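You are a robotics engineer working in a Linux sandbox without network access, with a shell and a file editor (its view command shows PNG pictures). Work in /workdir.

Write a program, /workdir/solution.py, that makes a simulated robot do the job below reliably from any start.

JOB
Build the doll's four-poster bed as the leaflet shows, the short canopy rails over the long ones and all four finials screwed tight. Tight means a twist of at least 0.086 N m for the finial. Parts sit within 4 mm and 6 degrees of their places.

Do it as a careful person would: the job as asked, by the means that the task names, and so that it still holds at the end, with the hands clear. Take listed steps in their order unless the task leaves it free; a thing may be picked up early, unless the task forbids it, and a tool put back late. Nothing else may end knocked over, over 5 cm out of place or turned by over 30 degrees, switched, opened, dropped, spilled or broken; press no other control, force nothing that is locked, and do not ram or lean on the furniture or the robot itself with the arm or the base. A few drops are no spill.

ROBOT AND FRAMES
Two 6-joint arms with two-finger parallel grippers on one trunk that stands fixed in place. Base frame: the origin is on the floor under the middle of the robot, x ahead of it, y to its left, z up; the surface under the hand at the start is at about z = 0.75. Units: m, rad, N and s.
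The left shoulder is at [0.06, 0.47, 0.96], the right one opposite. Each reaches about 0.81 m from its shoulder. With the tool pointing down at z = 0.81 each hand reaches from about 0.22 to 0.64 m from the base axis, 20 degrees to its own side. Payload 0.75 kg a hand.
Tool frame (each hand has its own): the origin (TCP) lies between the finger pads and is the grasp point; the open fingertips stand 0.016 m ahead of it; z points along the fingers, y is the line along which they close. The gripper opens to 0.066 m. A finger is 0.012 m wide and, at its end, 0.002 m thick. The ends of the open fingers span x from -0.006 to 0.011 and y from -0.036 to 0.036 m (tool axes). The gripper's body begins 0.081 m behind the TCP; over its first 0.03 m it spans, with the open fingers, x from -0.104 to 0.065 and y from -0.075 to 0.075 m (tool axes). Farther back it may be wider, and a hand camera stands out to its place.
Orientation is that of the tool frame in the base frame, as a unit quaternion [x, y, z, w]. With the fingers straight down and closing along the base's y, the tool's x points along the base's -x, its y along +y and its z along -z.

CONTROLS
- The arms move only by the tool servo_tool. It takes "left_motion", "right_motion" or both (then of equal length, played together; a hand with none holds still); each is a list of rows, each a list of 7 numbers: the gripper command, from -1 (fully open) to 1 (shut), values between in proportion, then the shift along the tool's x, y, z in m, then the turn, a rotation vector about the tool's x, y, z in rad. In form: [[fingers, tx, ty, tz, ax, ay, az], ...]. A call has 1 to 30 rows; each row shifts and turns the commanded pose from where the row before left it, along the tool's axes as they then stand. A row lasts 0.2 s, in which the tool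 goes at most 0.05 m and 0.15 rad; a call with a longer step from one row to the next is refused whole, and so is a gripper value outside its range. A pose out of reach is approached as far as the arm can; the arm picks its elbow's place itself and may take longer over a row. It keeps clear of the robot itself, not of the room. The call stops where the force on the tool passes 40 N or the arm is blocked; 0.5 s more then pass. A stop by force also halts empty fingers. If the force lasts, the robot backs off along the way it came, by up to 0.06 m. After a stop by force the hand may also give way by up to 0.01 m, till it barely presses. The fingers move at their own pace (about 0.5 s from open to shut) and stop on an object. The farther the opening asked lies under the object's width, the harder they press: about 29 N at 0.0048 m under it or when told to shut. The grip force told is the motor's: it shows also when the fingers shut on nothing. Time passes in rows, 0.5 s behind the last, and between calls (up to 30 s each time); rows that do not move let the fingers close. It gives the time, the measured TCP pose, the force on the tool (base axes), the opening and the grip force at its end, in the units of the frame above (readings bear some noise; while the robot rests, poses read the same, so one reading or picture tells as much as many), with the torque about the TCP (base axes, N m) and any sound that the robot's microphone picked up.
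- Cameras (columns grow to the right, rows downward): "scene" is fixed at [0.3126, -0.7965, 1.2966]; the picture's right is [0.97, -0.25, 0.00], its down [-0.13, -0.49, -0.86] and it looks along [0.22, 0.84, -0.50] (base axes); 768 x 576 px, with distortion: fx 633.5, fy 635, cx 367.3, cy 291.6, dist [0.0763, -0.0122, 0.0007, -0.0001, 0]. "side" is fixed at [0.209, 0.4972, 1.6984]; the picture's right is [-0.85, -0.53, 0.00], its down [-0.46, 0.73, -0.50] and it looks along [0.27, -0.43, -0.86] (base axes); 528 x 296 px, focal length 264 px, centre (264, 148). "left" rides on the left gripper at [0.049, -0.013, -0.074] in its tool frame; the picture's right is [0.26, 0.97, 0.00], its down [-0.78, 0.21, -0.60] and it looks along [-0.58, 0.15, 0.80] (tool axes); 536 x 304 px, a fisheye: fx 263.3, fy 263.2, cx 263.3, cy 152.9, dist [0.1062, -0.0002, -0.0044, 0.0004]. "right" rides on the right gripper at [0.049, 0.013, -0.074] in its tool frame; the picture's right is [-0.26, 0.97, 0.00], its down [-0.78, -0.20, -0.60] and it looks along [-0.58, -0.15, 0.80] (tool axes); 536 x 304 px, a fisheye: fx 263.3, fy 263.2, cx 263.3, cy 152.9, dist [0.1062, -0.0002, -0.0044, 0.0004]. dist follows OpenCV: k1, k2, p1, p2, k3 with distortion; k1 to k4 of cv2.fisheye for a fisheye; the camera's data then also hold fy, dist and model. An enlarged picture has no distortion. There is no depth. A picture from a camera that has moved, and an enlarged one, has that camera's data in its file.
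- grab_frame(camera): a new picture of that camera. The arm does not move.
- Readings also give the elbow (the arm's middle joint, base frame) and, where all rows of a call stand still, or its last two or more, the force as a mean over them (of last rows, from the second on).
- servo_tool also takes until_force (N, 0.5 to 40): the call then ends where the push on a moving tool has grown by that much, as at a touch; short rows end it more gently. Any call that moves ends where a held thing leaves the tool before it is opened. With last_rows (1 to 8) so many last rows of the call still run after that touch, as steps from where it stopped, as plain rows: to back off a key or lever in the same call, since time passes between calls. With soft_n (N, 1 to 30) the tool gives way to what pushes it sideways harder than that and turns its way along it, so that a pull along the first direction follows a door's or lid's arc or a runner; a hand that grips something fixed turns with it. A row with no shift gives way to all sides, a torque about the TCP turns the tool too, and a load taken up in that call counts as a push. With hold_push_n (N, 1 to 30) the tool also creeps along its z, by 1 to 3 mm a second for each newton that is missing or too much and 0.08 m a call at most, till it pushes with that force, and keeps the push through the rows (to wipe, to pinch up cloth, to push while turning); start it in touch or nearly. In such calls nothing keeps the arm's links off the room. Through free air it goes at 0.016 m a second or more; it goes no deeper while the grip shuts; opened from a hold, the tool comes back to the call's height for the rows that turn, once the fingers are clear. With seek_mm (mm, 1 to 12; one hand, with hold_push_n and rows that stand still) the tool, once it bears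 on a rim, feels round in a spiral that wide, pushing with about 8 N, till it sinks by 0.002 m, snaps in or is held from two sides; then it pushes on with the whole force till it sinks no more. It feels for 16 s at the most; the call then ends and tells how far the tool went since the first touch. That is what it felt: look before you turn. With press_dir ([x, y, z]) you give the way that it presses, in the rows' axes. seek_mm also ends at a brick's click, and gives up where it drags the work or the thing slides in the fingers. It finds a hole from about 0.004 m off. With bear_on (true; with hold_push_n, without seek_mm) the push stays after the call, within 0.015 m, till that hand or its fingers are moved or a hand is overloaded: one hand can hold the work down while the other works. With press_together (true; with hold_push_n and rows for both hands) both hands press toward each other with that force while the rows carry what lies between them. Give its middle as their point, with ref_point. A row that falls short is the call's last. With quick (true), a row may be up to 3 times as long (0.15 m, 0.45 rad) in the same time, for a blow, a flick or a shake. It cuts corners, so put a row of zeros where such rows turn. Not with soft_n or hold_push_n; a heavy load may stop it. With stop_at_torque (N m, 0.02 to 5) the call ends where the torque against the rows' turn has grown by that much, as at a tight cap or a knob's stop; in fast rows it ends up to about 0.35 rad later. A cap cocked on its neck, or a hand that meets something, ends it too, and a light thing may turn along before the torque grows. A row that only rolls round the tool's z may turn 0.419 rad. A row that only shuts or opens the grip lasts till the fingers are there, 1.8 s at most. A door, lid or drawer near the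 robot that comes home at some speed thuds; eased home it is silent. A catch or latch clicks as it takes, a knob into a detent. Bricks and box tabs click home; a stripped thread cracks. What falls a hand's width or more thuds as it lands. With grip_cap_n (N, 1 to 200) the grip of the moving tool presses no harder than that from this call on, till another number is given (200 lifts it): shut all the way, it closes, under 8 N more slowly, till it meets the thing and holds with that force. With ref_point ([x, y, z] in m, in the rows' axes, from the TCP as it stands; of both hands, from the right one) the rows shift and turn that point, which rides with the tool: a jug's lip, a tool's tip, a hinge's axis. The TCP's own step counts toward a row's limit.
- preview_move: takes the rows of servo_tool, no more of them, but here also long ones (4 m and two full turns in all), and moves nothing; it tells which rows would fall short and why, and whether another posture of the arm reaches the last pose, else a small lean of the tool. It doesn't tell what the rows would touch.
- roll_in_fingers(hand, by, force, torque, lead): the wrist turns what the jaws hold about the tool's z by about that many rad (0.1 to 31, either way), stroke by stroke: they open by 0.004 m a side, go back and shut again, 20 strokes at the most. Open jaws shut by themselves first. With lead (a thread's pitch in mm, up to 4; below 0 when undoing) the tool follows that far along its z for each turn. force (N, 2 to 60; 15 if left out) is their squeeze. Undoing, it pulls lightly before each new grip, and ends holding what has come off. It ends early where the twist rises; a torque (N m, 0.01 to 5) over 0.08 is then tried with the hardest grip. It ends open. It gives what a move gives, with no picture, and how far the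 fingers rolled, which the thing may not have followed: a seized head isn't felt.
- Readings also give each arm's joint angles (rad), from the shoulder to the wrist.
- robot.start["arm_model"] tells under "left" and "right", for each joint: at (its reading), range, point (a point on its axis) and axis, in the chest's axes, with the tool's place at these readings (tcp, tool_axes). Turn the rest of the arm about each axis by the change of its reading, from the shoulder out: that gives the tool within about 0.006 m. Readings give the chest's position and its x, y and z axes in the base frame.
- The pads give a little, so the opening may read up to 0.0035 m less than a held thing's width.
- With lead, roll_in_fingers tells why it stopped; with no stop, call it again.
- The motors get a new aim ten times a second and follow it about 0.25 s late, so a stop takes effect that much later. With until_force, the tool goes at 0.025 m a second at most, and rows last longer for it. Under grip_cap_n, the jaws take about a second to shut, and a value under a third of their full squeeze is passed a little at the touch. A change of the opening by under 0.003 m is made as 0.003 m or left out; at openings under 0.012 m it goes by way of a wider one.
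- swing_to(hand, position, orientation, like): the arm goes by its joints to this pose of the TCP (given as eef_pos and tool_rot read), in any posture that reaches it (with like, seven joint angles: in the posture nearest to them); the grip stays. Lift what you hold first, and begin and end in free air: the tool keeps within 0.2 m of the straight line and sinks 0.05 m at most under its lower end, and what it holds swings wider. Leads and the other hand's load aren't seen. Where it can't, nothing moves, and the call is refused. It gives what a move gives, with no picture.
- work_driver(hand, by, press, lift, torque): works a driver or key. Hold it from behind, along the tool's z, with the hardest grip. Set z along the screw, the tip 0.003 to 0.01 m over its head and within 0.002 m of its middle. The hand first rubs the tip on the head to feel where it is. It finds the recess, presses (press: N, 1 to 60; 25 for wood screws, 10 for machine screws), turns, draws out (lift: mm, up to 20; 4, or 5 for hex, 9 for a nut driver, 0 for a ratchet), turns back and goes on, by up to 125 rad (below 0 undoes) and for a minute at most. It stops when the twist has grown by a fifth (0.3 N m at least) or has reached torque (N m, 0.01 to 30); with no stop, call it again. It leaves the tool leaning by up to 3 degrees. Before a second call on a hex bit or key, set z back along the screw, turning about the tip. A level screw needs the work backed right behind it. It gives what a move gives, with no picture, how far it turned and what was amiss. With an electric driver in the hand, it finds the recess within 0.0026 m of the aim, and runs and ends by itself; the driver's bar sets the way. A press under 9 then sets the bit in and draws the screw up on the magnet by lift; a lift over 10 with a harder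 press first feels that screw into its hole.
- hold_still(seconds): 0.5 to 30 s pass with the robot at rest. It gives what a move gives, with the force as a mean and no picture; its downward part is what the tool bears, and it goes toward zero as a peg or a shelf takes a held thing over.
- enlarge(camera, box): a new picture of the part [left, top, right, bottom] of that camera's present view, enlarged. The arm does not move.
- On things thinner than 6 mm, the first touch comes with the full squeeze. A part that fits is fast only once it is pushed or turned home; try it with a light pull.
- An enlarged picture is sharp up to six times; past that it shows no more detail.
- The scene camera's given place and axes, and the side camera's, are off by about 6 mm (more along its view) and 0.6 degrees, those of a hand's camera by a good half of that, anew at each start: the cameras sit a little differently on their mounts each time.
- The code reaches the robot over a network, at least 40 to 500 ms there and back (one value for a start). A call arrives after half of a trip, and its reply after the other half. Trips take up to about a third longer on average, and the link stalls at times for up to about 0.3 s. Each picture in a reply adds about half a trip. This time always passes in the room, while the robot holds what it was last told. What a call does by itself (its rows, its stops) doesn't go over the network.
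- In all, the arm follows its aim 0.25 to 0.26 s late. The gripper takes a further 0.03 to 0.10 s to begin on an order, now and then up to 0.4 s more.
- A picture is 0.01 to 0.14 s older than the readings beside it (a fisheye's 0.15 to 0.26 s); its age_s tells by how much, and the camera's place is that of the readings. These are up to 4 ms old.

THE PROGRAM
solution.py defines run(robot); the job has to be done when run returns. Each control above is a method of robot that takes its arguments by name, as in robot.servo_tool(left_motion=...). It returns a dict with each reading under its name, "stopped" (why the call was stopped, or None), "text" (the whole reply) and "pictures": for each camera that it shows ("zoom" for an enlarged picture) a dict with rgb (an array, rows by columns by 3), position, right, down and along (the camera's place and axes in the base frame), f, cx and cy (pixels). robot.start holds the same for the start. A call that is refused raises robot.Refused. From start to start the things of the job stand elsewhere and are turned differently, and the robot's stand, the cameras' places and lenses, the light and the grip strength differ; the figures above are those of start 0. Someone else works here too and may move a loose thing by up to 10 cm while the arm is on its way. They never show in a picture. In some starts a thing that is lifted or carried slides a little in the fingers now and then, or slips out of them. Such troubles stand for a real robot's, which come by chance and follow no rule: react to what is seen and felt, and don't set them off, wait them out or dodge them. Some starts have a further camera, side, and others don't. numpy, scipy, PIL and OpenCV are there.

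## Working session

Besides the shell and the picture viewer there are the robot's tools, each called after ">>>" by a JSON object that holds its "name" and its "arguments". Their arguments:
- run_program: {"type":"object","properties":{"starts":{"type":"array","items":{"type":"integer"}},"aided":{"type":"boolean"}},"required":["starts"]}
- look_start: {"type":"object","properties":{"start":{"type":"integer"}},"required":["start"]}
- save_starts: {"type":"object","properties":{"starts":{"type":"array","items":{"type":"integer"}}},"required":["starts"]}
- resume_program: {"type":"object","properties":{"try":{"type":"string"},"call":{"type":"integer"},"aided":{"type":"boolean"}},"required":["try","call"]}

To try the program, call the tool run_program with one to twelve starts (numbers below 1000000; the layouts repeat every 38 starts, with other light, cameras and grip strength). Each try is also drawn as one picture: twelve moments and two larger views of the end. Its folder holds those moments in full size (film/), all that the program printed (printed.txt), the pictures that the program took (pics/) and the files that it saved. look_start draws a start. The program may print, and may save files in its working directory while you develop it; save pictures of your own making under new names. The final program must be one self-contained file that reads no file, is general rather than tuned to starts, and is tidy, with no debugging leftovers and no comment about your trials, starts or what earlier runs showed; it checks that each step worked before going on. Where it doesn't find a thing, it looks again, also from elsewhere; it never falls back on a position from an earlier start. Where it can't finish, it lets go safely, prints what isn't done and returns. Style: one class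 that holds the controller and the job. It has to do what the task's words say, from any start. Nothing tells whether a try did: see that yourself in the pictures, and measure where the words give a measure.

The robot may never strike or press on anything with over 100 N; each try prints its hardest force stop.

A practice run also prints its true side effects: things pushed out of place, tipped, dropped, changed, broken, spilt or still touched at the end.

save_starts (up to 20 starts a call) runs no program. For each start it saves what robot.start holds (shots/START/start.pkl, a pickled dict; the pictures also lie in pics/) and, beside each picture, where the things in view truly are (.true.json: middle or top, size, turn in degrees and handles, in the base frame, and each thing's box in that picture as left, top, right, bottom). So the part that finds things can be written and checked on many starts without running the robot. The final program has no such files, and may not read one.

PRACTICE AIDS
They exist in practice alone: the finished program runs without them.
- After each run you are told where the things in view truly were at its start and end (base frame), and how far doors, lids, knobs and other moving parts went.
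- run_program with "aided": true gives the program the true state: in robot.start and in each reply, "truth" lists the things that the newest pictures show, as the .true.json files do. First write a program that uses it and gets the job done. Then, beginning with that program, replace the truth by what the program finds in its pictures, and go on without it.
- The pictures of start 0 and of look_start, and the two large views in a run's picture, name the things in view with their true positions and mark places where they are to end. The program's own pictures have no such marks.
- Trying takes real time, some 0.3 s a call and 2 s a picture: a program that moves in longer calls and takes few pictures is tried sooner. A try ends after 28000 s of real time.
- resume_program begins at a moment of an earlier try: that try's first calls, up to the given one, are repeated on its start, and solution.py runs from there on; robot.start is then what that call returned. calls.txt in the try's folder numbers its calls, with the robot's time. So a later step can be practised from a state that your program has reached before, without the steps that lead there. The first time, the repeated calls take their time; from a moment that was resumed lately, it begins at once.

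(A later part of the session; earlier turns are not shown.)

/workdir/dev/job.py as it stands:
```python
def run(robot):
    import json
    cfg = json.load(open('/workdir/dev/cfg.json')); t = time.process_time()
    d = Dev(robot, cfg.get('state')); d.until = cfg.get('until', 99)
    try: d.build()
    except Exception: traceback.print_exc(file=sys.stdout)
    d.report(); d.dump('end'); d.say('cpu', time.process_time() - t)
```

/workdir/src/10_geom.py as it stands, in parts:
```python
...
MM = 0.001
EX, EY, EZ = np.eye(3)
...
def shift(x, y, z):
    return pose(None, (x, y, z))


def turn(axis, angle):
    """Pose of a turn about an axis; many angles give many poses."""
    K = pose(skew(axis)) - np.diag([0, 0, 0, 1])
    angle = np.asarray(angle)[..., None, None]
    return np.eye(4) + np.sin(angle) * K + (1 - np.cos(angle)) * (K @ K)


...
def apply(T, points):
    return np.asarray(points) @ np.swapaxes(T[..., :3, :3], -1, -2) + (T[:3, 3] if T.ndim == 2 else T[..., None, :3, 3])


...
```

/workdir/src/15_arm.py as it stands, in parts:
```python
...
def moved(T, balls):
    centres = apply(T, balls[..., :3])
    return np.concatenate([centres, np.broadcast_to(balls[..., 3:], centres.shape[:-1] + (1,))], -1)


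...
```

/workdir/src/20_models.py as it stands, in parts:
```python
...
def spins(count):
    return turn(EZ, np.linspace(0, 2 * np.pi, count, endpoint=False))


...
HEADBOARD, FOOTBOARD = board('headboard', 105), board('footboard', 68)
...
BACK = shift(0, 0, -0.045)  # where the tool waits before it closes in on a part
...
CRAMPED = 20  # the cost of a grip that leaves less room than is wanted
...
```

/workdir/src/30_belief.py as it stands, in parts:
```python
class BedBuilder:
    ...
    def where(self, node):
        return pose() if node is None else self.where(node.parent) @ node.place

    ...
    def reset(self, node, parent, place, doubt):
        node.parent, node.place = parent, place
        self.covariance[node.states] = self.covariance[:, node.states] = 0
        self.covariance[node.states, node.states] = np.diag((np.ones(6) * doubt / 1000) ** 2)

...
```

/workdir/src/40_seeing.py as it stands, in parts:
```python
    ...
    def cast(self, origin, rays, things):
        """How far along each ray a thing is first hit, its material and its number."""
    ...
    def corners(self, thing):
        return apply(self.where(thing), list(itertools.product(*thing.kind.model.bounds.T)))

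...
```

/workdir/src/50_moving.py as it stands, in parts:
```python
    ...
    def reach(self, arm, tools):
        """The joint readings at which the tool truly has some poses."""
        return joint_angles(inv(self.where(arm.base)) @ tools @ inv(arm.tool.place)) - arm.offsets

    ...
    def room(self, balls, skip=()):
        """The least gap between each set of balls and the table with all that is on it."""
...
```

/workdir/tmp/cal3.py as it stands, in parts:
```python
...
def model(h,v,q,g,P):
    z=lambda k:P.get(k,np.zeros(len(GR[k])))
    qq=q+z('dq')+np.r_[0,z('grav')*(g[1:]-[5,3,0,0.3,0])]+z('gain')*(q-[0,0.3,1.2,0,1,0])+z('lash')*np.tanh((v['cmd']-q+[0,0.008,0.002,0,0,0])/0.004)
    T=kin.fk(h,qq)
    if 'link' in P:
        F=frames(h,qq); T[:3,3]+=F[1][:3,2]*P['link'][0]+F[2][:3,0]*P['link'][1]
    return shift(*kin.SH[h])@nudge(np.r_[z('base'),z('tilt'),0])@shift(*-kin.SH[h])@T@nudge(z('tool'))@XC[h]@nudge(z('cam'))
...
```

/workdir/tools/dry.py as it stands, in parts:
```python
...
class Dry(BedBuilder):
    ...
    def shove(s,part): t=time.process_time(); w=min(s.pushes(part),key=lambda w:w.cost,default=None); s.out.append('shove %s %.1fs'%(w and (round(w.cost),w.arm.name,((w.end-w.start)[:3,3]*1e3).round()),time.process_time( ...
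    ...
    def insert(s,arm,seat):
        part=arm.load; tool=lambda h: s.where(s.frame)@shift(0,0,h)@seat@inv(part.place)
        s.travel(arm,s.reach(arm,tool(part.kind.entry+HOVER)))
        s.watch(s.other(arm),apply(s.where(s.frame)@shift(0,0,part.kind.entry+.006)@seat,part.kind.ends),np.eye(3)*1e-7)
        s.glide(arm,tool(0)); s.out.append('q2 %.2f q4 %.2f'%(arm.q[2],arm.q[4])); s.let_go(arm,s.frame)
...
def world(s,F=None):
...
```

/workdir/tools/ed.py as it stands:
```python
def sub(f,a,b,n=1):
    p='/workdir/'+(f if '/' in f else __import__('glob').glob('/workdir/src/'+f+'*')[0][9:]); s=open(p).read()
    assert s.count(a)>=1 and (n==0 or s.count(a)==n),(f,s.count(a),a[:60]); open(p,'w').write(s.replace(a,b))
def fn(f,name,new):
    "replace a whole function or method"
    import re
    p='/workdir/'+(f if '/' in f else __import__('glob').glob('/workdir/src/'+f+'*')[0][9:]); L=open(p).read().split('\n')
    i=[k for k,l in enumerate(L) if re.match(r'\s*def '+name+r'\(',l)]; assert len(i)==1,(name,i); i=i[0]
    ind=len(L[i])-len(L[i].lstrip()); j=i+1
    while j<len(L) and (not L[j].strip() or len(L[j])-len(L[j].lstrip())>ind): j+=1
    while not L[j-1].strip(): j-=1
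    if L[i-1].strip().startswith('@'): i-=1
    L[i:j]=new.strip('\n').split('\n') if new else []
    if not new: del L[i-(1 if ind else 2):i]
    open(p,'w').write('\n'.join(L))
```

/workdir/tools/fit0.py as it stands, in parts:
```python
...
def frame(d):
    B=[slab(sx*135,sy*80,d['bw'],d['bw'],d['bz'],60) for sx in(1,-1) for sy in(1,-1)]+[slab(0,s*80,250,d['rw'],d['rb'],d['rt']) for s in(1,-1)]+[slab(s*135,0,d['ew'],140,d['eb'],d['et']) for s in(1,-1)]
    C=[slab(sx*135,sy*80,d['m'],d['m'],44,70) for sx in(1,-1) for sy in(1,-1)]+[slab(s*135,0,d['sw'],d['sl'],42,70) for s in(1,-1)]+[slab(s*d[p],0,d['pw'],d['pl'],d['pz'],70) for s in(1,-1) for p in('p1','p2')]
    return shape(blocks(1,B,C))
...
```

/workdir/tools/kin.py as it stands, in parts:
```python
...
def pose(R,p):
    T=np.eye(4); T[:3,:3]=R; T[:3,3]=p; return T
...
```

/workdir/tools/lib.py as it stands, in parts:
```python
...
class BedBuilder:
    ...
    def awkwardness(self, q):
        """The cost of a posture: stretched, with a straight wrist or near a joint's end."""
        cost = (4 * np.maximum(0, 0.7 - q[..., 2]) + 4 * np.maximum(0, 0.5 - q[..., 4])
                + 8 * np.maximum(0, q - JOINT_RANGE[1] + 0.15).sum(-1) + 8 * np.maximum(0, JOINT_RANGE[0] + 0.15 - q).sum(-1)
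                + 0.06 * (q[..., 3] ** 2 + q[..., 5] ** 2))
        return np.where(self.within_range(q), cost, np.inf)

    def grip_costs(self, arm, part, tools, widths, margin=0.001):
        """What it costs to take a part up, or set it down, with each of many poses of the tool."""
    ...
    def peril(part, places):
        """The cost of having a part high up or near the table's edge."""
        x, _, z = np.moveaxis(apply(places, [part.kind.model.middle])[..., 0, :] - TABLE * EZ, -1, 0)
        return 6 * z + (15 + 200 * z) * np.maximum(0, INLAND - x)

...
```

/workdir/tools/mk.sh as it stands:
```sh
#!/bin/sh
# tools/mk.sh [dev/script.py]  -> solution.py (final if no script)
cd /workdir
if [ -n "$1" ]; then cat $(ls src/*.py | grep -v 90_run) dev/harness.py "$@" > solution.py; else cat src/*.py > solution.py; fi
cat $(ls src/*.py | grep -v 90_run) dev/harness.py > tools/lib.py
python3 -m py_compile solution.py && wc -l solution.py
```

```bash
cd /workdir && rm -rf runs/0[01]*/{st,ov} runs/02[0-3]*/{st,ov} runs/024*/ov tmp/off tmp/mot*.pkl && find runs -name 'v0*.pkl' -delete && du -sh runs . && cat > tmp/e.py <<'EOF'
import sys; sys.path.insert(0,'tools')
from ed import *
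fn('70','pushes','''
    def pushes(self, part):
        """Ways to push a part along with the fingertips, the cheaper the better it can be taken afterward."""
        sort, place, count = part.kind, self.where(part), 300
        balls, middle = moved(place, sort.model.balls), apply(place, sort.model.middle)
        for ahead in (turn(EZ, self.random.random()) @ spins(12))[:, :3, 0]:
            move = shift(*ahead * self.random.uniform(0.025, 0.06))
            if self.room(moved(move, balls), [part]) < min(self.room(balls, [part]), 0) - 3 * MM:
                continue
            onward = min(self.grip_costs(arm, part, move @ place @ sort.approaches, sort.spans).min() for arm in self.arms)
            onward = min(onward, 3 * CRAMPED) + 3 * self.peril(part, move @ place)
            rays = ahead + np.outer(self.random.uniform(-0.012, 0.012, count), EZ)
            depths = self.cast(middle - ahead, rays, [part])[0]
            rear = depths < depths.min() + 4 * MM
            tips = middle - ahead + rays[rear] * (depths[rear, None] - 0.015)
            yaws, rolls = self.random.uniform(0, 2 * np.pi, (2, len(tips)))
            starts = turn(EZ, yaws) @ turn(EY, np.pi + self.random.normal(0, 0.3, len(tips))) @ turn(EZ, rolls)
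            starts[:, :3, 3] = tips - 0.0145 * starts[:, :3, 2]
            ends = shift(*0.01 * ahead) @ move @ starts
            for arm in self.arms if len(tips) else ():
                q = self.reach(arm, np.array([starts @ BACK, starts, (starts + ends) / 2, ends, ends @ BACK]))
                hands, costs = self.balls(arm, q, 0), self.awkwardness(q).max(0) + 200 * (tips - middle)[:, 2]
                clear = (self.room(hands[:2]).min(0) > MM) & (self.room(hands[2:], [part]).min(0) > 0)
                for k in np.flatnonzero(clear & np.isfinite(costs) & (np.ptp(q, axis=0).max(-1) < 0.8)):
                    yield Record(cost=costs[k] + onward, arm=arm, start=starts[k], end=ends[k])
''')
EOF
python3 tmp/e.py && tools/mk.sh dev/drop.py && cat tools/off.py tools/summ.py tools/step.sh tools/ov.sh && cat > tmp/t6.py <<'EOF'
import sys; sys.path.insert(0,'/workdir/tools')
from dry import *
# rebuild the state of the leaning footboard
d=world(11); part=[p for p in d.things if p.kind is FOOTBOARD][0]
print(d.frame.place[:3,3],d.trays[2].place[:3,3])
R=Rotation.from_matrix([[-.006,-.999,.036],[-.213,.037,.976],[-.977,-.002,-.213]]).as_matrix()
for dy in (0,):
    d.reset(part,None,pose(R,(d.trays[2].place[0,3]+.03,d.corners(d.trays[2])[:,1].max()-.028,.768)),1)
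    print(d.room(moved(d.where(part),FOOTBOARD.model.balls),[part]))
    d.out=[]; d.shove(part); print(d.out)
EOF
python3 tmp/t6.py
```

```text
285M	runs
87M	.
2160 solution.py
import os,sys,glob
os.environ['OMP_NUM_THREADS']='1'
sys.path.insert(0,'/workdir/tools')
from lib import *
os.makedirs('/workdir/tmp/off',exist_ok=True); os.chdir('/workdir/tmp/off')
def rundir(r): return glob.glob('/workdir/runs/%03d_start%s'%tuple([int(r.split('.')[0]),r.split('.')[1]]))[0]
def shots(r): return [int(f[-8:-4]) for f in sorted(glob.glob(rundir(r)+'/st/v*.pkl'))]
def load(r,n,state=None):
    "state just before picture n (or another state, with the arms of that picture)"
    d=Dev(None,rundir(r)+'/st/v%04d.pkl'%n); name,pic=d.shot
    if state:
        e=Dev(None,rundir(r)+'/st/%s.pkl'%state)
        for a,b in zip(e.arms,d.arms): a.q,a.opening=b.q,b.opening; e.reset(a.tool,a.joints,pose(),np.repeat([.2,1.3],3)); e.pose_joints(a)
        d=e
    d.robot.n=n; arm=d.arms[name=='right']
    return d,d.develop(arm,pic)
def mont(files,cols=3,w=620,out='/workdir/tmp/a.png'): os.system('python3 /workdir/tools/mont.py %s %d %d %s'%(out,cols,w,' '.join(f if isinstance(f,str) else 'ov/%04d.jpg'%f for f in files)))
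def replies(r):
    f=open(rundir(r)+'/replies.pkl','rb'); out={}
    while 1:
        try: e=pickle.load(f); out[e[0]]=e[1:]
        except Exception: return out
def extra(rep): return [l for l in rep['text'].split('\n') if not l.startswith(('left','right','chest','clock'))]
import sys,glob,re
for r in sys.argv[1:]:
  for d in sorted(glob.glob('/workdir/runs/%03d_start*'%int(r)),key=lambda s:int(s.split('start')[1])):
    t=open(d+'/log.txt').read(); out=[]
    for s in t.split('=== STEP')[1:]:
        out.append('%s:%d%s%s'%(s.split()[0],len(re.findall(r'lower \d',s)),'+%d'%(len(re.findall(r'lower -',s))-1) if len(re.findall(r'lower -',s))>1 else '','L'*min(3,s.count('LOST'))+'o'*s.count(' over ')+'M'*s.count('MISHAP')))
    print(d.split('/')[-1],*out)
#!/bin/sh
# step.sh run.start step [pattern]
r=$(printf '/workdir/runs/%03d_start%s' ${1%.*} ${1#*.})
awk -v k=$2 '/=== STEP/{p=($4==k)} p' $r/log.txt | grep -E "${3:-lower|pick|over|DONE|STEP|MISHAP}" | sed 's/  */ /g; s/\[ /[/g' | cut -c1-200
#!/bin/sh
# tools/ov.sh run.start cols width n n n
r=$(printf '/workdir/runs/%03d_start%s' ${1%.*} ${1#*.}); c=$2; w=$3; shift 3
cd $r/ov; python3 /workdir/tools/mont.py /workdir/tmp/a.png $c $w $(for n in "$@"; do printf '%04d.jpg ' $n; done)
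[ 0.5 -0.1  0.8] [ 0.4 -0.4  0.8]
-0.00037025285315006595
['shove None 0.3s']
```

```bash
cd /workdir && (OMP_NUM_THREADS=1 python3 tools/dry.py 0 1 2 3 4 5 6 7 8 9 > tmp/d1.txt 2>&1 &  OMP_NUM_THREADS=1 /usr/bin/time -v python3 tools/dry.py 10 11 12 13 14 15 16 17 18 19 > tmp/d2.txt 2>&1; wait); cat tmp/d1.txt; grep -v "^\s[A-Z]" tmp/d2.txt; grep Maximum tmp/d2.txt
```

```text
0 [512.  51.] calls 175 rows 1988 overs 3 downs 1 cpu 30 r45/t0 l45/t0 l18/t45 r14/t45
1 [523. -42.] calls 193 rows 2159 overs 5 downs 2 cpu 32 l25/t25 l13/t55 r45/t0 r19/t45
2 [519. -52.] calls 172 rows 1821 overs 4 downs 0 cpu 28 r45/t0 l25/t15 l14/t45 r17/t45
3 [514. -69.] calls 173 rows 1798 overs 4 downs 0 cpu 24 l12/t45 r45/t0 l23/t25 r19/t45
4 [528.  53.] calls 188 rows 2165 overs 3 downs 3 cpu 31 r23/t25 l19/t45 r13/t55 l45/t0
5 [516. 106.] calls 182 rows 2037 overs 4 downs 1 cpu 30 r10/t55 l22/t35 r20/t35 l45/t0
6 [512. -42.] calls 172 rows 1915 overs 4 downs 0 cpu 28 r45/t0 r19/t45 l46/t0 l12/t45
7 [502.  60.] calls 174 rows 1990 overs 3 downs 1 cpu 31 l45/t0 r45/t0 r14/t45 l20/t45
8 [525. 116.] calls 183 rows 2051 overs 3 downs 2 cpu 32 r20/t45 r10/t55 l19/t35 l45/t0
9 [476.   5.] calls 176 rows 1899 overs 3 downs 1 cpu 28 r45/t0 r22/t45 l45/t0 l17/t45
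bash: line 25: /usr/bin/time: No such file or directory
```

```bash
cd /workdir && (OMP_NUM_THREADS=1 python3 tools/dry.py 10 11 12 13 14 15 16 17 18 19 > tmp/d2.txt 2>&1 &) ; cat >> tmp/t6.py <<'EOF'
self=d; sort=part.kind; place, count = self.where(part), 300
balls, middle = moved(place, sort.model.balls), apply(place, sort.model.middle)
for ahead in (turn(EZ, self.random.random()) @ spins(12))[:, :3, 0]:
    move = shift(*ahead * self.random.uniform(0.025, 0.06))
    r=self.room(moved(move, balls), [part])
    rays = ahead + np.outer(self.random.uniform(-0.012, 0.012, count), EZ)
    depths = self.cast(middle - ahead, rays, [part])[0]
    rear = depths < depths.min() + 4 * MM
    tips = middle - ahead + rays[rear] * (depths[rear, None] - 0.015)
    yaws, rolls = self.random.uniform(0, 2 * np.pi, (2, len(tips)))
    starts = turn(EZ, yaws) @ turn(EY, np.pi + self.random.normal(0, 0.3, len(tips))) @ turn(EZ, rolls)
    starts[:, :3, 3] = tips - 0.0145 * starts[:, :3, 2]
    ends = shift(*0.01 * ahead) @ move @ starts
    arm=d.arms[1]
    q = self.reach(arm, np.array([starts @ BACK, starts, (starts + ends) / 2, ends, ends @ BACK]))
    hands, costs = self.balls(arm, q, 0), self.awkwardness(q).max(0)
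    print(move[:2,3]*1e3,'%.1f'%(r*1e3),len(tips),tips.mean(0)*1e3,np.isfinite(costs).sum(),self.room(hands[:2]).max(1)*1e3,self.room(hands[2:],[part]).max(1)*1e3)
EOF
python3 tmp/t6.py
```

```text
[ 0.5 -0.1  0.8] [ 0.4 -0.4  0.8]
-0.00037025285315006595
['shove None 0.3s']
[44.5  7.4] -0.9 119 [ 398.1 -245.7  762.7] 106 [30.   5.9] [ 6.1  6.1 30. ]
[33.5 27.6] -0.4 108 [ 425.1 -274.1  767.7] 98 [30.  -3.3] [ 8.  10.9 30. ]
[13.7 36.5] -6.1 114 [ 457.7 -279.6  767.7] 96 [30.  -3.3] [ 8.8 11.9 30. ]
[-9.7 58.1] -0.4 113 [ 483.3 -280.9  767.6] 102 [30.  -3.9] [ 9.7  2.2 21.2]
[-30.6  37.1] -0.4 115 [ 513.  -278.6  767.5] 102 [24.2 -0.7] [ 7. 10. 30.]
[-34.8  13. ] -5.5 110 [ 549.6 -260.6  765.3] 86 [17.1  0. ] [ 3.9  6.6 25.1]
[-24.9  -4.2] -4.3 95 [ 548.5 -220.6  757.9] 77 [14.8  0. ] [ 3.8  3.1 25.7]
[-36.8 -30.3] -6.2 111 [ 518.9 -196.8  755.4] 91 [  1.4 -10.1] [-2.1  2.1 29.4]
[-11.2 -29.9] -6.2 113 [ 492.4 -186.8  753.9] 93 [ 6.9 -8.1] [-5.1  1.3 22.3]
[  9.  -53.8] -6.4 104 [ 467.2 -184.9  754.2] 93 [  8.6 -10.2] [ 0.  -2.2 30. ]
[ 22.6 -27.4] -6.2 114 [ 440.8 -191.   754.8] 97 [  2.8 -10.5] [-1.5  1.7 23.6]
[ 48.8 -18.3] -8.8 109 [ 410.3 -208.5  757.1] 100 [25.2  3.6] [ 2.1  4.5 28.2]
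```

```bash
cd /workdir && cat > tmp/e.py <<'EOF'
import sys; sys.path.insert(0,'tools')
from ed import *
sub('70','(turn(EZ, self.random.random()) @ spins(12))','(turn(EZ, self.random.random()) @ spins(24))')
sub('70','rays[rear] * (depths[rear, None] - 0.015)','rays[rear] * (depths - self.random.uniform(0.004, 0.015, count))[rear, None]')
EOF
python3 tmp/e.py && tools/mk.sh dev/job.py && python3 tmp/t6.py | head -3; sleep 280; cat tmp/d2.txt
```

```text
2121 solution.py
[ 0.5 -0.1  0.8] [ 0.4 -0.4  0.8]
-0.00037025285315006595
["shove (60, 'right', array([38., -6.,  0.])) 0.9s"]
10 [534. -35.] calls 191 rows 1971 overs 5 downs 2 cpu 27 r45/t0 l14/t45 l45/t0 r14/t45
11 [522. -56.] calls 172 rows 1877 overs 4 downs 0 cpu 29 l23/t25 r45/t0 l13/t55 r18/t35
12 [501. -52.] calls 172 rows 1775 overs 4 downs 0 cpu 27 l45/t0 l15/t45 r18/t35 r45/t0
13 [531.  72.] calls 179 rows 1847 overs 4 downs 1 cpu 29 r10/t55 r20/t25 l45/t0 l20/t45
14 [524.  95.] calls 185 rows 2205 overs 4 downs 2 cpu 35 r11/t55 l20/t45 l45/t0 r21/t35
15 [517. -43.] calls 184 rows 1781 overs 4 downs 2 cpu 33 r19/t45 r45/t0 l12/t45 l46/t0
16 [520. -91.] calls 175 rows 1796 overs 4 downs 0 cpu 24 l11/t55 r19/t35 r46/t0 l20/t25
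17 [574.  -3.] calls 197 rows 2192 overs 6 downs 2 cpu 31 l23/t25 l13/t55 r12/t55 r23/t25
18 [520. -53.] calls 172 rows 1796 overs 4 downs 0 cpu 24 r45/t0 r17/t45 l25/t15 l14/t45
19 [514. -12.] calls 179 rows 1852 overs 4 downs 1 cpu 28 l16/t45 r17/t45 l45/t0 r45/t0
```

```bash
cd /workdir && sed -i 's/"until":50/"until":99/' dev/cfg.json && cp -r src tmp/src_v5 && tools/mk.sh dev/job.py && cat > tools/drops.sh <<'EOF'
#!/bin/sh
# drops.sh run [start]
for r in $(printf '/workdir/runs/%03d_start%s' $1 "${2:-*}"); do for d in $r; do echo "-- $d"; grep -E "INJECTED|FOUND [^f]|FOUND foot|MISHAP R.*[^d]'\)|MISHAP [^R]|GONE|GIVEUP|SHOVE|truth" $d/log.txt | grep -v injected | sed 's/  */ /g; s/\[ /[/g; s/RuntimeError//' | cut -c1-140; done; done
EOF
chmod +x tools/drops.sh
```

```text
2121 solution.py
```

>>> {"name": "run_program", "arguments": {"starts": [52,53,54,55,56,57], "aided": true}}

```text
start 52: the program ran to its end; ended at 3879 s after 1501 calls; force stops 0; side effects: none; picture: runs/029_start52/film.png
truly, at the start (base frame, m): doll bed frame middle [0.524, 0.095, 0.78], turned -90.0 degrees; bed slat middle [0.317, 0.415, 0.771], turned -93.0 degrees; bed slat middle [0.375, 0.412, 0.771], turned -93.0 degrees; bed slat middle [0.433, 0.41, 0.771], turned -93.0 degrees; bed slat middle [0.491, 0.407, 0.771], turned -93.0 degrees; doll bed headboard middle [0.45, -0.16, 0.811], turned -90.0 degrees; doll bed footboard middle [0.45, -0.25, 0.793], turned -90.0 degrees; bedpost middle [0.585, -0.121, 0.853], turned -90.0 degrees; bedpost middle [0.585, -0.177, 0.853], turned -90.0 degrees; bedpost middle [0.585, -0.233, 0.853], turned -90.0 degrees; bedpost middle [0.585, -0.289, 0.853], turned -90.0 degrees; long canopy rail middle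 [0.317, 0.1, 0.77], turned -90.0 degrees; short canopy rail middle [0.547, 0.404, 0.77], turned -93.0 degrees; long canopy rail middle [0.369, 0.1, 0.77], turned -90.0 degrees; short canopy rail middle [0.601, 0.402, 0.77], turned -93.0 degrees; finial middle [0.27, -0.097, 0.76], turned -53.0 degrees
truly, at the end (base frame, m): doll bed frame middle [0.475, 0.112, 0.78], turned -69.0 degrees; bed slat middle [0.485, 0.085, 0.805], turned -159.0 degrees; bed slat middle [0.443, 0.193, 0.805], turned 21.0 degrees; bed slat middle [0.465, 0.139, 0.805], turned 21.0 degrees; bed slat middle [0.506, 0.03, 0.805], turned 21.0 degrees; doll bed headboard middle [0.427, 0.238, 0.845], turned 111.0 degrees; doll bed footboard middle [0.523, -0.014, 0.827], turned 111.0 degrees; bedpost middle [0.597, 0.014, 0.887], turned -69.0 degrees; bedpost middle [0.398, 0.242, 0.764], turned -77.0 degrees; bedpost middle [0.355, 0.211, 0.888], turned -69.0 degrees; bedpost middle [0.451, -0.042, 0.888], turned -69.0 degrees; long canopy rail middle [0.406, 0.085, 0.962], turned -69.0 degrees; short canopy rail middle [0.402, 0.275, 0.953], turned 55.0 degrees; long canopy rail middle [0.605, 0.468, 0.769], turned -61.0 degrees; short canopy rail middle [0.515, 0.006, 0.95], turned -143.0 degrees; finial middle [0.585, 0.322, 0.768], turned 29.0 degrees
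Setback while trying to fit a slat: the right arm fell short: out of reach
Setback while trying to fit a long rail: the long rail or the bed is not where it should be
Setback while trying to fit a long rail: the long rail or the bed is not where it should be
Setback while trying to fit a post: no post is to be seen
Setback while trying to fit a post: no post is to be seen
Setback while trying to fit a post: no grip brings the post to its place
Setback while trying to fit a post: no grip brings the post to its place
Setback while trying to fit a post: no grip brings the post to its place
Setback while trying to fit a post: no grip brings the post to its place
Setback while trying to fit a post: no grip brings the post to its place
Setback while trying to fit a post: no grip brings the post to its place
Not done: fit a post; fit a long rail; fit a short rail; fit a short rail; fit a finial; fit a finial; fit a finial; fit a finial; tighten a finial; tighten a finial; tighten a finial; tighten a finial; check the finished bed

start 53: the program ran to its end; ended at 2233 s after 1170 calls; force stops 0; side effects: none; picture: runs/029_start53/film.png
truly, at the start (base frame, m): doll bed frame middle [0.517, -0.043, 0.78], turned -93.0 degrees; bed slat middle [0.323, 0.296, 0.771], turned -100.0 degrees; bed slat middle [0.381, 0.285, 0.771], turned -100.0 degrees; bed slat middle [0.438, 0.275, 0.771], turned -100.0 degrees; bed slat middle [0.495, 0.265, 0.771], turned -100.0 degrees; doll bed headboard middle [0.45, -0.31, 0.811], turned -90.0 degrees; doll bed footboard middle [0.45, -0.4, 0.793], turned -90.0 degrees; bedpost middle [0.585, -0.271, 0.853], turned -90.0 degrees; bedpost middle [0.585, -0.327, 0.853], turned -90.0 degrees; bedpost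 middle [0.585, -0.383, 0.853], turned -90.0 degrees; bedpost middle [0.585, -0.439, 0.853], turned -90.0 degrees; long canopy rail middle [0.32, -0.06, 0.77], turned -86.0 degrees; short canopy rail middle [0.55, 0.255, 0.77], turned -100.0 degrees; long canopy rail middle [0.372, -0.057, 0.77], turned -86.0 degrees; short canopy rail middle [0.603, 0.246, 0.77], turned -100.0 degrees; finial middle [0.333, -0.257, 0.768], turned -39.0 degrees
truly, at the end (base frame, m): doll bed frame middle [0.52, -0.046, 0.78], turned -94.0 degrees; bed slat middle [0.526, 0.041, 0.805], turned 176.0 degrees; bed slat middle [0.522, -0.017, 0.805], turned 176.0 degrees; bed slat middle [0.514, -0.132, 0.805], turned 176.0 degrees; bed slat middle [0.518, -0.074, 0.805], turned 176.0 degrees; doll bed headboard middle [0.528, 0.089, 0.845], turned 86.0 degrees; doll bed footboard middle [0.511, -0.18, 0.827], turned -94.0 degrees; bedpost middle [0.449, 0.094, 0.887], turned -7.0 degrees; bedpost middle [0.431, -0.175, 0.888], turned -96.0 degrees; bedpost middle [0.591, -0.186, 0.887], turned -97.0 degrees; bedpost middle [0.608, 0.084, 0.887], turned -97.0 degrees; long canopy rail middle [0.6, -0.051, 0.962], turned -94.0 degrees; short canopy rail middle [0.529, 0.089, 0.97], turned -4.0 degrees; long canopy rail middle [0.44, -0.04, 0.962], turned -94.0 degrees; short canopy rail middle [0.511, -0.18, 0.97], turned 176.0 degrees; finial middle [0.608, 0.084, 0.987], turned -154.0 degrees
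Setback while trying to fit a finial: the right arm fell short: out of reach

start 54: the program ran to its end; ended at 2455 s after 1284 calls; force stops 0; side effects: none; picture: runs/029_start54/film.png
truly, at the start (base frame, m): doll bed frame middle [0.52, -0.091, 0.78], turned -91.0 degrees; bed slat middle [0.329, 0.196, 0.771], turned -91.0 degrees; bed slat middle [0.387, 0.194, 0.771], turned -91.0 degrees; bed slat middle [0.445, 0.193, 0.771], turned -91.0 degrees; bed slat middle [0.503, 0.192, 0.771], turned -91.0 degrees; doll bed headboard middle [0.45, -0.36, 0.811], turned -90.0 degrees; doll bed footboard middle [0.45, -0.45, 0.793], turned -90.0 degrees; bedpost middle [0.585, -0.321, 0.853], turned -90.0 degrees; bedpost middle [0.585, -0.377, 0.853], turned -90.0 degrees; bedpost middle [0.585, -0.433, 0.853], turned -90.0 degrees; bedpost middle [0.585, -0.489, 0.853], turned -90.0 degrees; long canopy rail middle [0.307, -0.103, 0.77], turned -88.0 degrees; short canopy rail middle [0.559, 0.191, 0.77], turned -91.0 degrees; long canopy rail middle [0.359, -0.101, 0.77], turned -88.0 degrees; short canopy rail middle [0.613, 0.19, 0.77], turned -91.0 degrees; finial middle [0.411, -0.274, 0.76], turned -102.0 degrees
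truly, at the end (base frame, m): doll bed frame middle [0.515, -0.092, 0.78], turned -91.0 degrees; bed slat middle [0.517, -0.005, 0.805], turned 179.0 degrees; bed slat middle [0.516, -0.063, 0.805], turned 179.0 degrees; bed slat middle [0.515, -0.121, 0.805], turned 179.0 degrees; bed slat middle [0.513, -0.179, 0.805], turned 179.0 degrees; doll bed headboard middle [0.517, 0.043, 0.845], turned 89.0 degrees; doll bed footboard middle [0.513, -0.227, 0.827], turned -91.0 degrees; bedpost middle [0.597, 0.041, 0.887], turned -3.0 degrees; bedpost middle [0.437, 0.044, 0.888], turned -4.0 degrees; bedpost middle [0.593, -0.228, 0.888], turned -3.0 degrees; bedpost middle [0.433, -0.225, 0.888], turned -3.0 degrees; long canopy rail middle [0.435, -0.09, 0.962], turned -91.0 degrees; short canopy rail middle [0.517, 0.043, 0.97], turned -1.0 degrees; long canopy rail middle [0.595, -0.093, 0.962], turned -91.0 degrees; short canopy rail middle [0.513, -0.227, 0.97], turned 179.0 degrees; finial middle [0.593, -0.228, 0.987], turned -84.0 degrees

start 55: the program ran to its end; ended at 1484 s after 944 calls; force stops 0; side effects: none; picture: runs/029_start55/film.png
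truly, at the start (base frame, m): doll bed frame middle [0.574, -0.003, 0.78], turned -88.0 degrees; bed slat middle [0.38, 0.29, 0.771], turned -91.0 degrees; bed slat middle [0.438, 0.289, 0.771], turned -91.0 degrees; bed slat middle [0.496, 0.288, 0.771], turned -91.0 degrees; bed slat middle [0.554, 0.287, 0.771], turned -91.0 degrees; doll bed headboard middle [0.5, -0.26, 0.811], turned -90.0 degrees; doll bed footboard middle [0.5, -0.35, 0.793], turned -90.0 degrees; bedpost middle [0.635, -0.221, 0.853], turned -90.0 degrees; bedpost middle [0.635, -0.277, 0.853], turned -90.0 degrees; bedpost middle [0.635, -0.333, 0.853], turned -90.0 degrees; bedpost middle [0.635, -0.389, 0.853], turned -90.0 degrees; long canopy rail middle [0.354, 0.003, 0.77], turned -90.0 degrees; short canopy rail middle [0.61, 0.286, 0.77], turned -91.0 degrees; long canopy rail middle [0.406, 0.003, 0.77], turned -90.0 degrees; short canopy rail middle [0.664, 0.285, 0.77], turned -91.0 degrees; finial middle [0.397, -0.236, 0.768], turned -45.0 degrees
truly, at the end (base frame, m): doll bed frame middle [0.577, -0.003, 0.78], turned -87.0 degrees; bed slat middle [0.573, 0.084, 0.805], turned -177.0 degrees; bed slat middle [0.576, 0.026, 0.805], turned -177.0 degrees; bed slat middle [0.578, -0.032, 0.805], turned -177.0 degrees; bed slat middle [0.581, -0.09, 0.805], turned 3.0 degrees; doll bed headboard middle [0.571, 0.132, 0.845], turned 93.0 degrees; doll bed footboard middle [0.583, -0.138, 0.827], turned -87.0 degrees; bedpost middle [0.663, -0.134, 0.888], turned -90.0 degrees; bedpost middle [0.503, -0.141, 0.887], turned -87.0 degrees; bedpost middle [0.491, 0.128, 0.887], turned -88.0 degrees; bedpost middle [0.651, 0.135, 0.888], turned 3.0 degrees; long canopy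 rail middle [0.497, -0.006, 0.962], turned -87.0 degrees; short canopy rail middle [0.571, 0.132, 0.97], turned 3.0 degrees; long canopy rail middle [0.656, 0.0, 0.962], turned -87.0 degrees; short canopy rail middle [0.583, -0.138, 0.97], turned -178.0 degrees; finial middle [0.651, 0.136, 0.993], turned 154.0 degrees
Setback while trying to fit a finial: the finial is not where it was
Setback while trying to tighten a finial: row 5 steps farther than a row can; nothing moved
Setback while trying to tighten a finial: row 5 steps farther than a row can; nothing moved
Setback while trying to tighten a finial: row 3 steps farther than a row can; nothing moved
Setback while trying to tighten a finial: row 3 steps farther than a row can; nothing moved
Setback while trying to tighten a finial: row 3 steps farther than a row can; nothing moved
Setback while trying to tighten a finial: row 5 steps farther than a row can; nothing moved
Not done: tighten a finial; tighten a finial; tighten a finial; tighten a finial; check the finished bed

start 56: the program ran to its end; ended at 2441 s after 1193 calls; force stops 0; side effects: none; picture: runs/029_start56/film.png
truly, at the start (base frame, m): doll bed frame middle [0.52, -0.053, 0.78], turned -84.0 degrees; bed slat middle [0.321, 0.245, 0.771], turned -90.0 degrees; bed slat middle [0.379, 0.245, 0.771], turned -90.0 degrees; bed slat middle [0.437, 0.245, 0.771], turned -90.0 degrees; bed slat middle [0.495, 0.245, 0.771], turned -90.0 degrees; doll bed headboard middle [0.45, -0.31, 0.811], turned -90.0 degrees; doll bed footboard middle [0.45, -0.4, 0.793], turned -90.0 degrees; bedpost middle [0.585, -0.271, 0.853], turned -90.0 degrees; bedpost middle [0.585, -0.327, 0.853], turned -90.0 degrees; bedpost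 middle [0.585, -0.383, 0.853], turned -90.0 degrees; bedpost middle [0.585, -0.439, 0.853], turned -90.0 degrees; long canopy rail middle [0.311, -0.043, 0.77], turned -88.0 degrees; short canopy rail middle [0.551, 0.245, 0.77], turned -90.0 degrees; long canopy rail middle [0.363, -0.041, 0.77], turned -88.0 degrees; short canopy rail middle [0.605, 0.245, 0.77], turned -90.0 degrees; finial middle [0.307, -0.282, 0.768], turned -97.0 degrees
truly, at the end (base frame, m): doll bed frame middle [0.521, -0.05, 0.78], turned -84.0 degrees; bed slat middle [0.519, -0.021, 0.805], turned -174.0 degrees; bed slat middle [0.513, 0.036, 0.805], turned -174.0 degrees; bed slat middle [0.525, -0.079, 0.805], turned -174.0 degrees; bed slat middle [0.531, -0.137, 0.805], turned -174.0 degrees; doll bed headboard middle [0.507, 0.084, 0.845], turned 96.0 degrees; doll bed footboard middle [0.536, -0.185, 0.827], turned -84.0 degrees; bedpost middle [0.615, -0.176, 0.887], turned -85.0 degrees; bedpost middle [0.456, -0.193, 0.887], turned 3.0 degrees; bedpost middle [0.428, 0.075, 0.887], turned -178.0 degrees; bedpost middle [0.587, 0.092, 0.887], turned -86.0 degrees; long canopy rail middle [0.442, -0.059, 0.962], turned -84.0 degrees; short canopy rail middle [0.535, -0.184, 0.97], turned -174.0 degrees; long canopy rail middle [0.6, -0.042, 0.962], turned -84.0 degrees; short canopy rail middle [0.506, 0.084, 0.97], turned 6.0 degrees; finial middle [0.615, -0.176, 0.987], turned -132.0 degrees

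start 57: the program ran to its end; ended at 2938 s after 1320 calls; force stops 0; side effects: dollbed finial0 on the floor; dollbed finial1 on the floor; dollbed post2 is still touched; dollbed finial2 is still touched; picture: runs/029_start57/film.png
truly, at the start (base frame, m): doll bed frame middle [0.514, -0.012, 0.78], turned -90.0 degrees; bed slat middle [0.331, 0.26, 0.771], turned -89.0 degrees; bed slat middle [0.389, 0.261, 0.771], turned -89.0 degrees; bed slat middle [0.447, 0.262, 0.771], turned -89.0 degrees; bed slat middle [0.505, 0.263, 0.771], turned -89.0 degrees; doll bed headboard middle [0.45, -0.31, 0.811], turned -90.0 degrees; doll bed footboard middle [0.45, -0.4, 0.793], turned -90.0 degrees; bedpost middle [0.585, -0.271, 0.853], turned -90.0 degrees; bedpost middle [0.585, -0.327, 0.853], turned -90.0 degrees; bedpost middle [0.585, -0.383, 0.853], turned -90.0 degrees; bedpost middle [0.585, -0.439, 0.853], turned -90.0 degrees; long canopy rail middle [0.311, -0.046, 0.77], turned -93.0 degrees; short canopy rail middle [0.561, 0.264, 0.77], turned -89.0 degrees; long canopy rail middle [0.363, -0.048, 0.77], turned -93.0 degrees; short canopy rail middle [0.615, 0.264, 0.77], turned -89.0 degrees; finial middle [0.323, -0.217, 0.76], turned 104.0 degrees
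truly, at the end (base frame, m): doll bed frame middle [0.409, 0.147, 0.784], turned -135.0 degrees; bed slat middle [0.469, 0.209, 0.809], turned -45.0 degrees; bed slat middle [0.427, 0.167, 0.812], turned 134.0 degrees; bed slat middle [0.387, 0.127, 0.809], turned -45.0 degrees; bed slat middle [0.344, 0.084, 0.812], turned 133.0 degrees; doll bed headboard middle [0.391, 0.279, 0.796], turned 139.0 degrees; doll bed footboard middle [0.312, 0.053, 0.831], turned -135.0 degrees; bedpost middle [0.247, 0.111, 0.888], turned -45.0 degrees; bedpost middle [0.369, 0.221, 0.978], turned -68.0 degrees; bedpost middle [0.097, 0.158, 0.111], turned 10.0 degrees; bedpost middle [0.401, 0.455, 1.141], turned -16.0 degrees; long canopy rail middle [0.179, 0.225, 0.917], turned -61.0 degrees; short canopy rail middle [0.295, 0.152, 1.02], turned -146.0 degrees; long canopy rail middle [0.365, 0.306, 1.124], turned -95.0 degrees; short canopy rail middle [0.296, 0.429, 1.181], turned -11.0 degrees; finial middle [0.224, 0.283, 0.01], turned -23.0 degrees
Setback while trying to fit a finial: the finial or the bed is not where it should be
Setback while trying to find a frame: the bed frame is not to be seen
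Setback while trying to find a frame: the bed frame is not to be seen
Setback while trying to find a frame: the bed frame is not to be seen
Setback while trying to find a frame: the bed frame is not to be seen
Setback while trying to find a frame: the bed frame is not to be seen
Setback while trying to find a frame: the bed frame is not to be seen
Setback while trying to let go: there is no room to put the finial down
Not done: find a frame; find a long rail; find a long rail; find a slat; find a slat; find a slat; find a slat; find a short rail; find a short rail; find a headboard; find a footboard; find a post; find a post; find a post; find a post; find a finial; find a finial; find a finial; fit a finial; tighten a finial; tighten a finial; tighten a finial; check the finished bed
```

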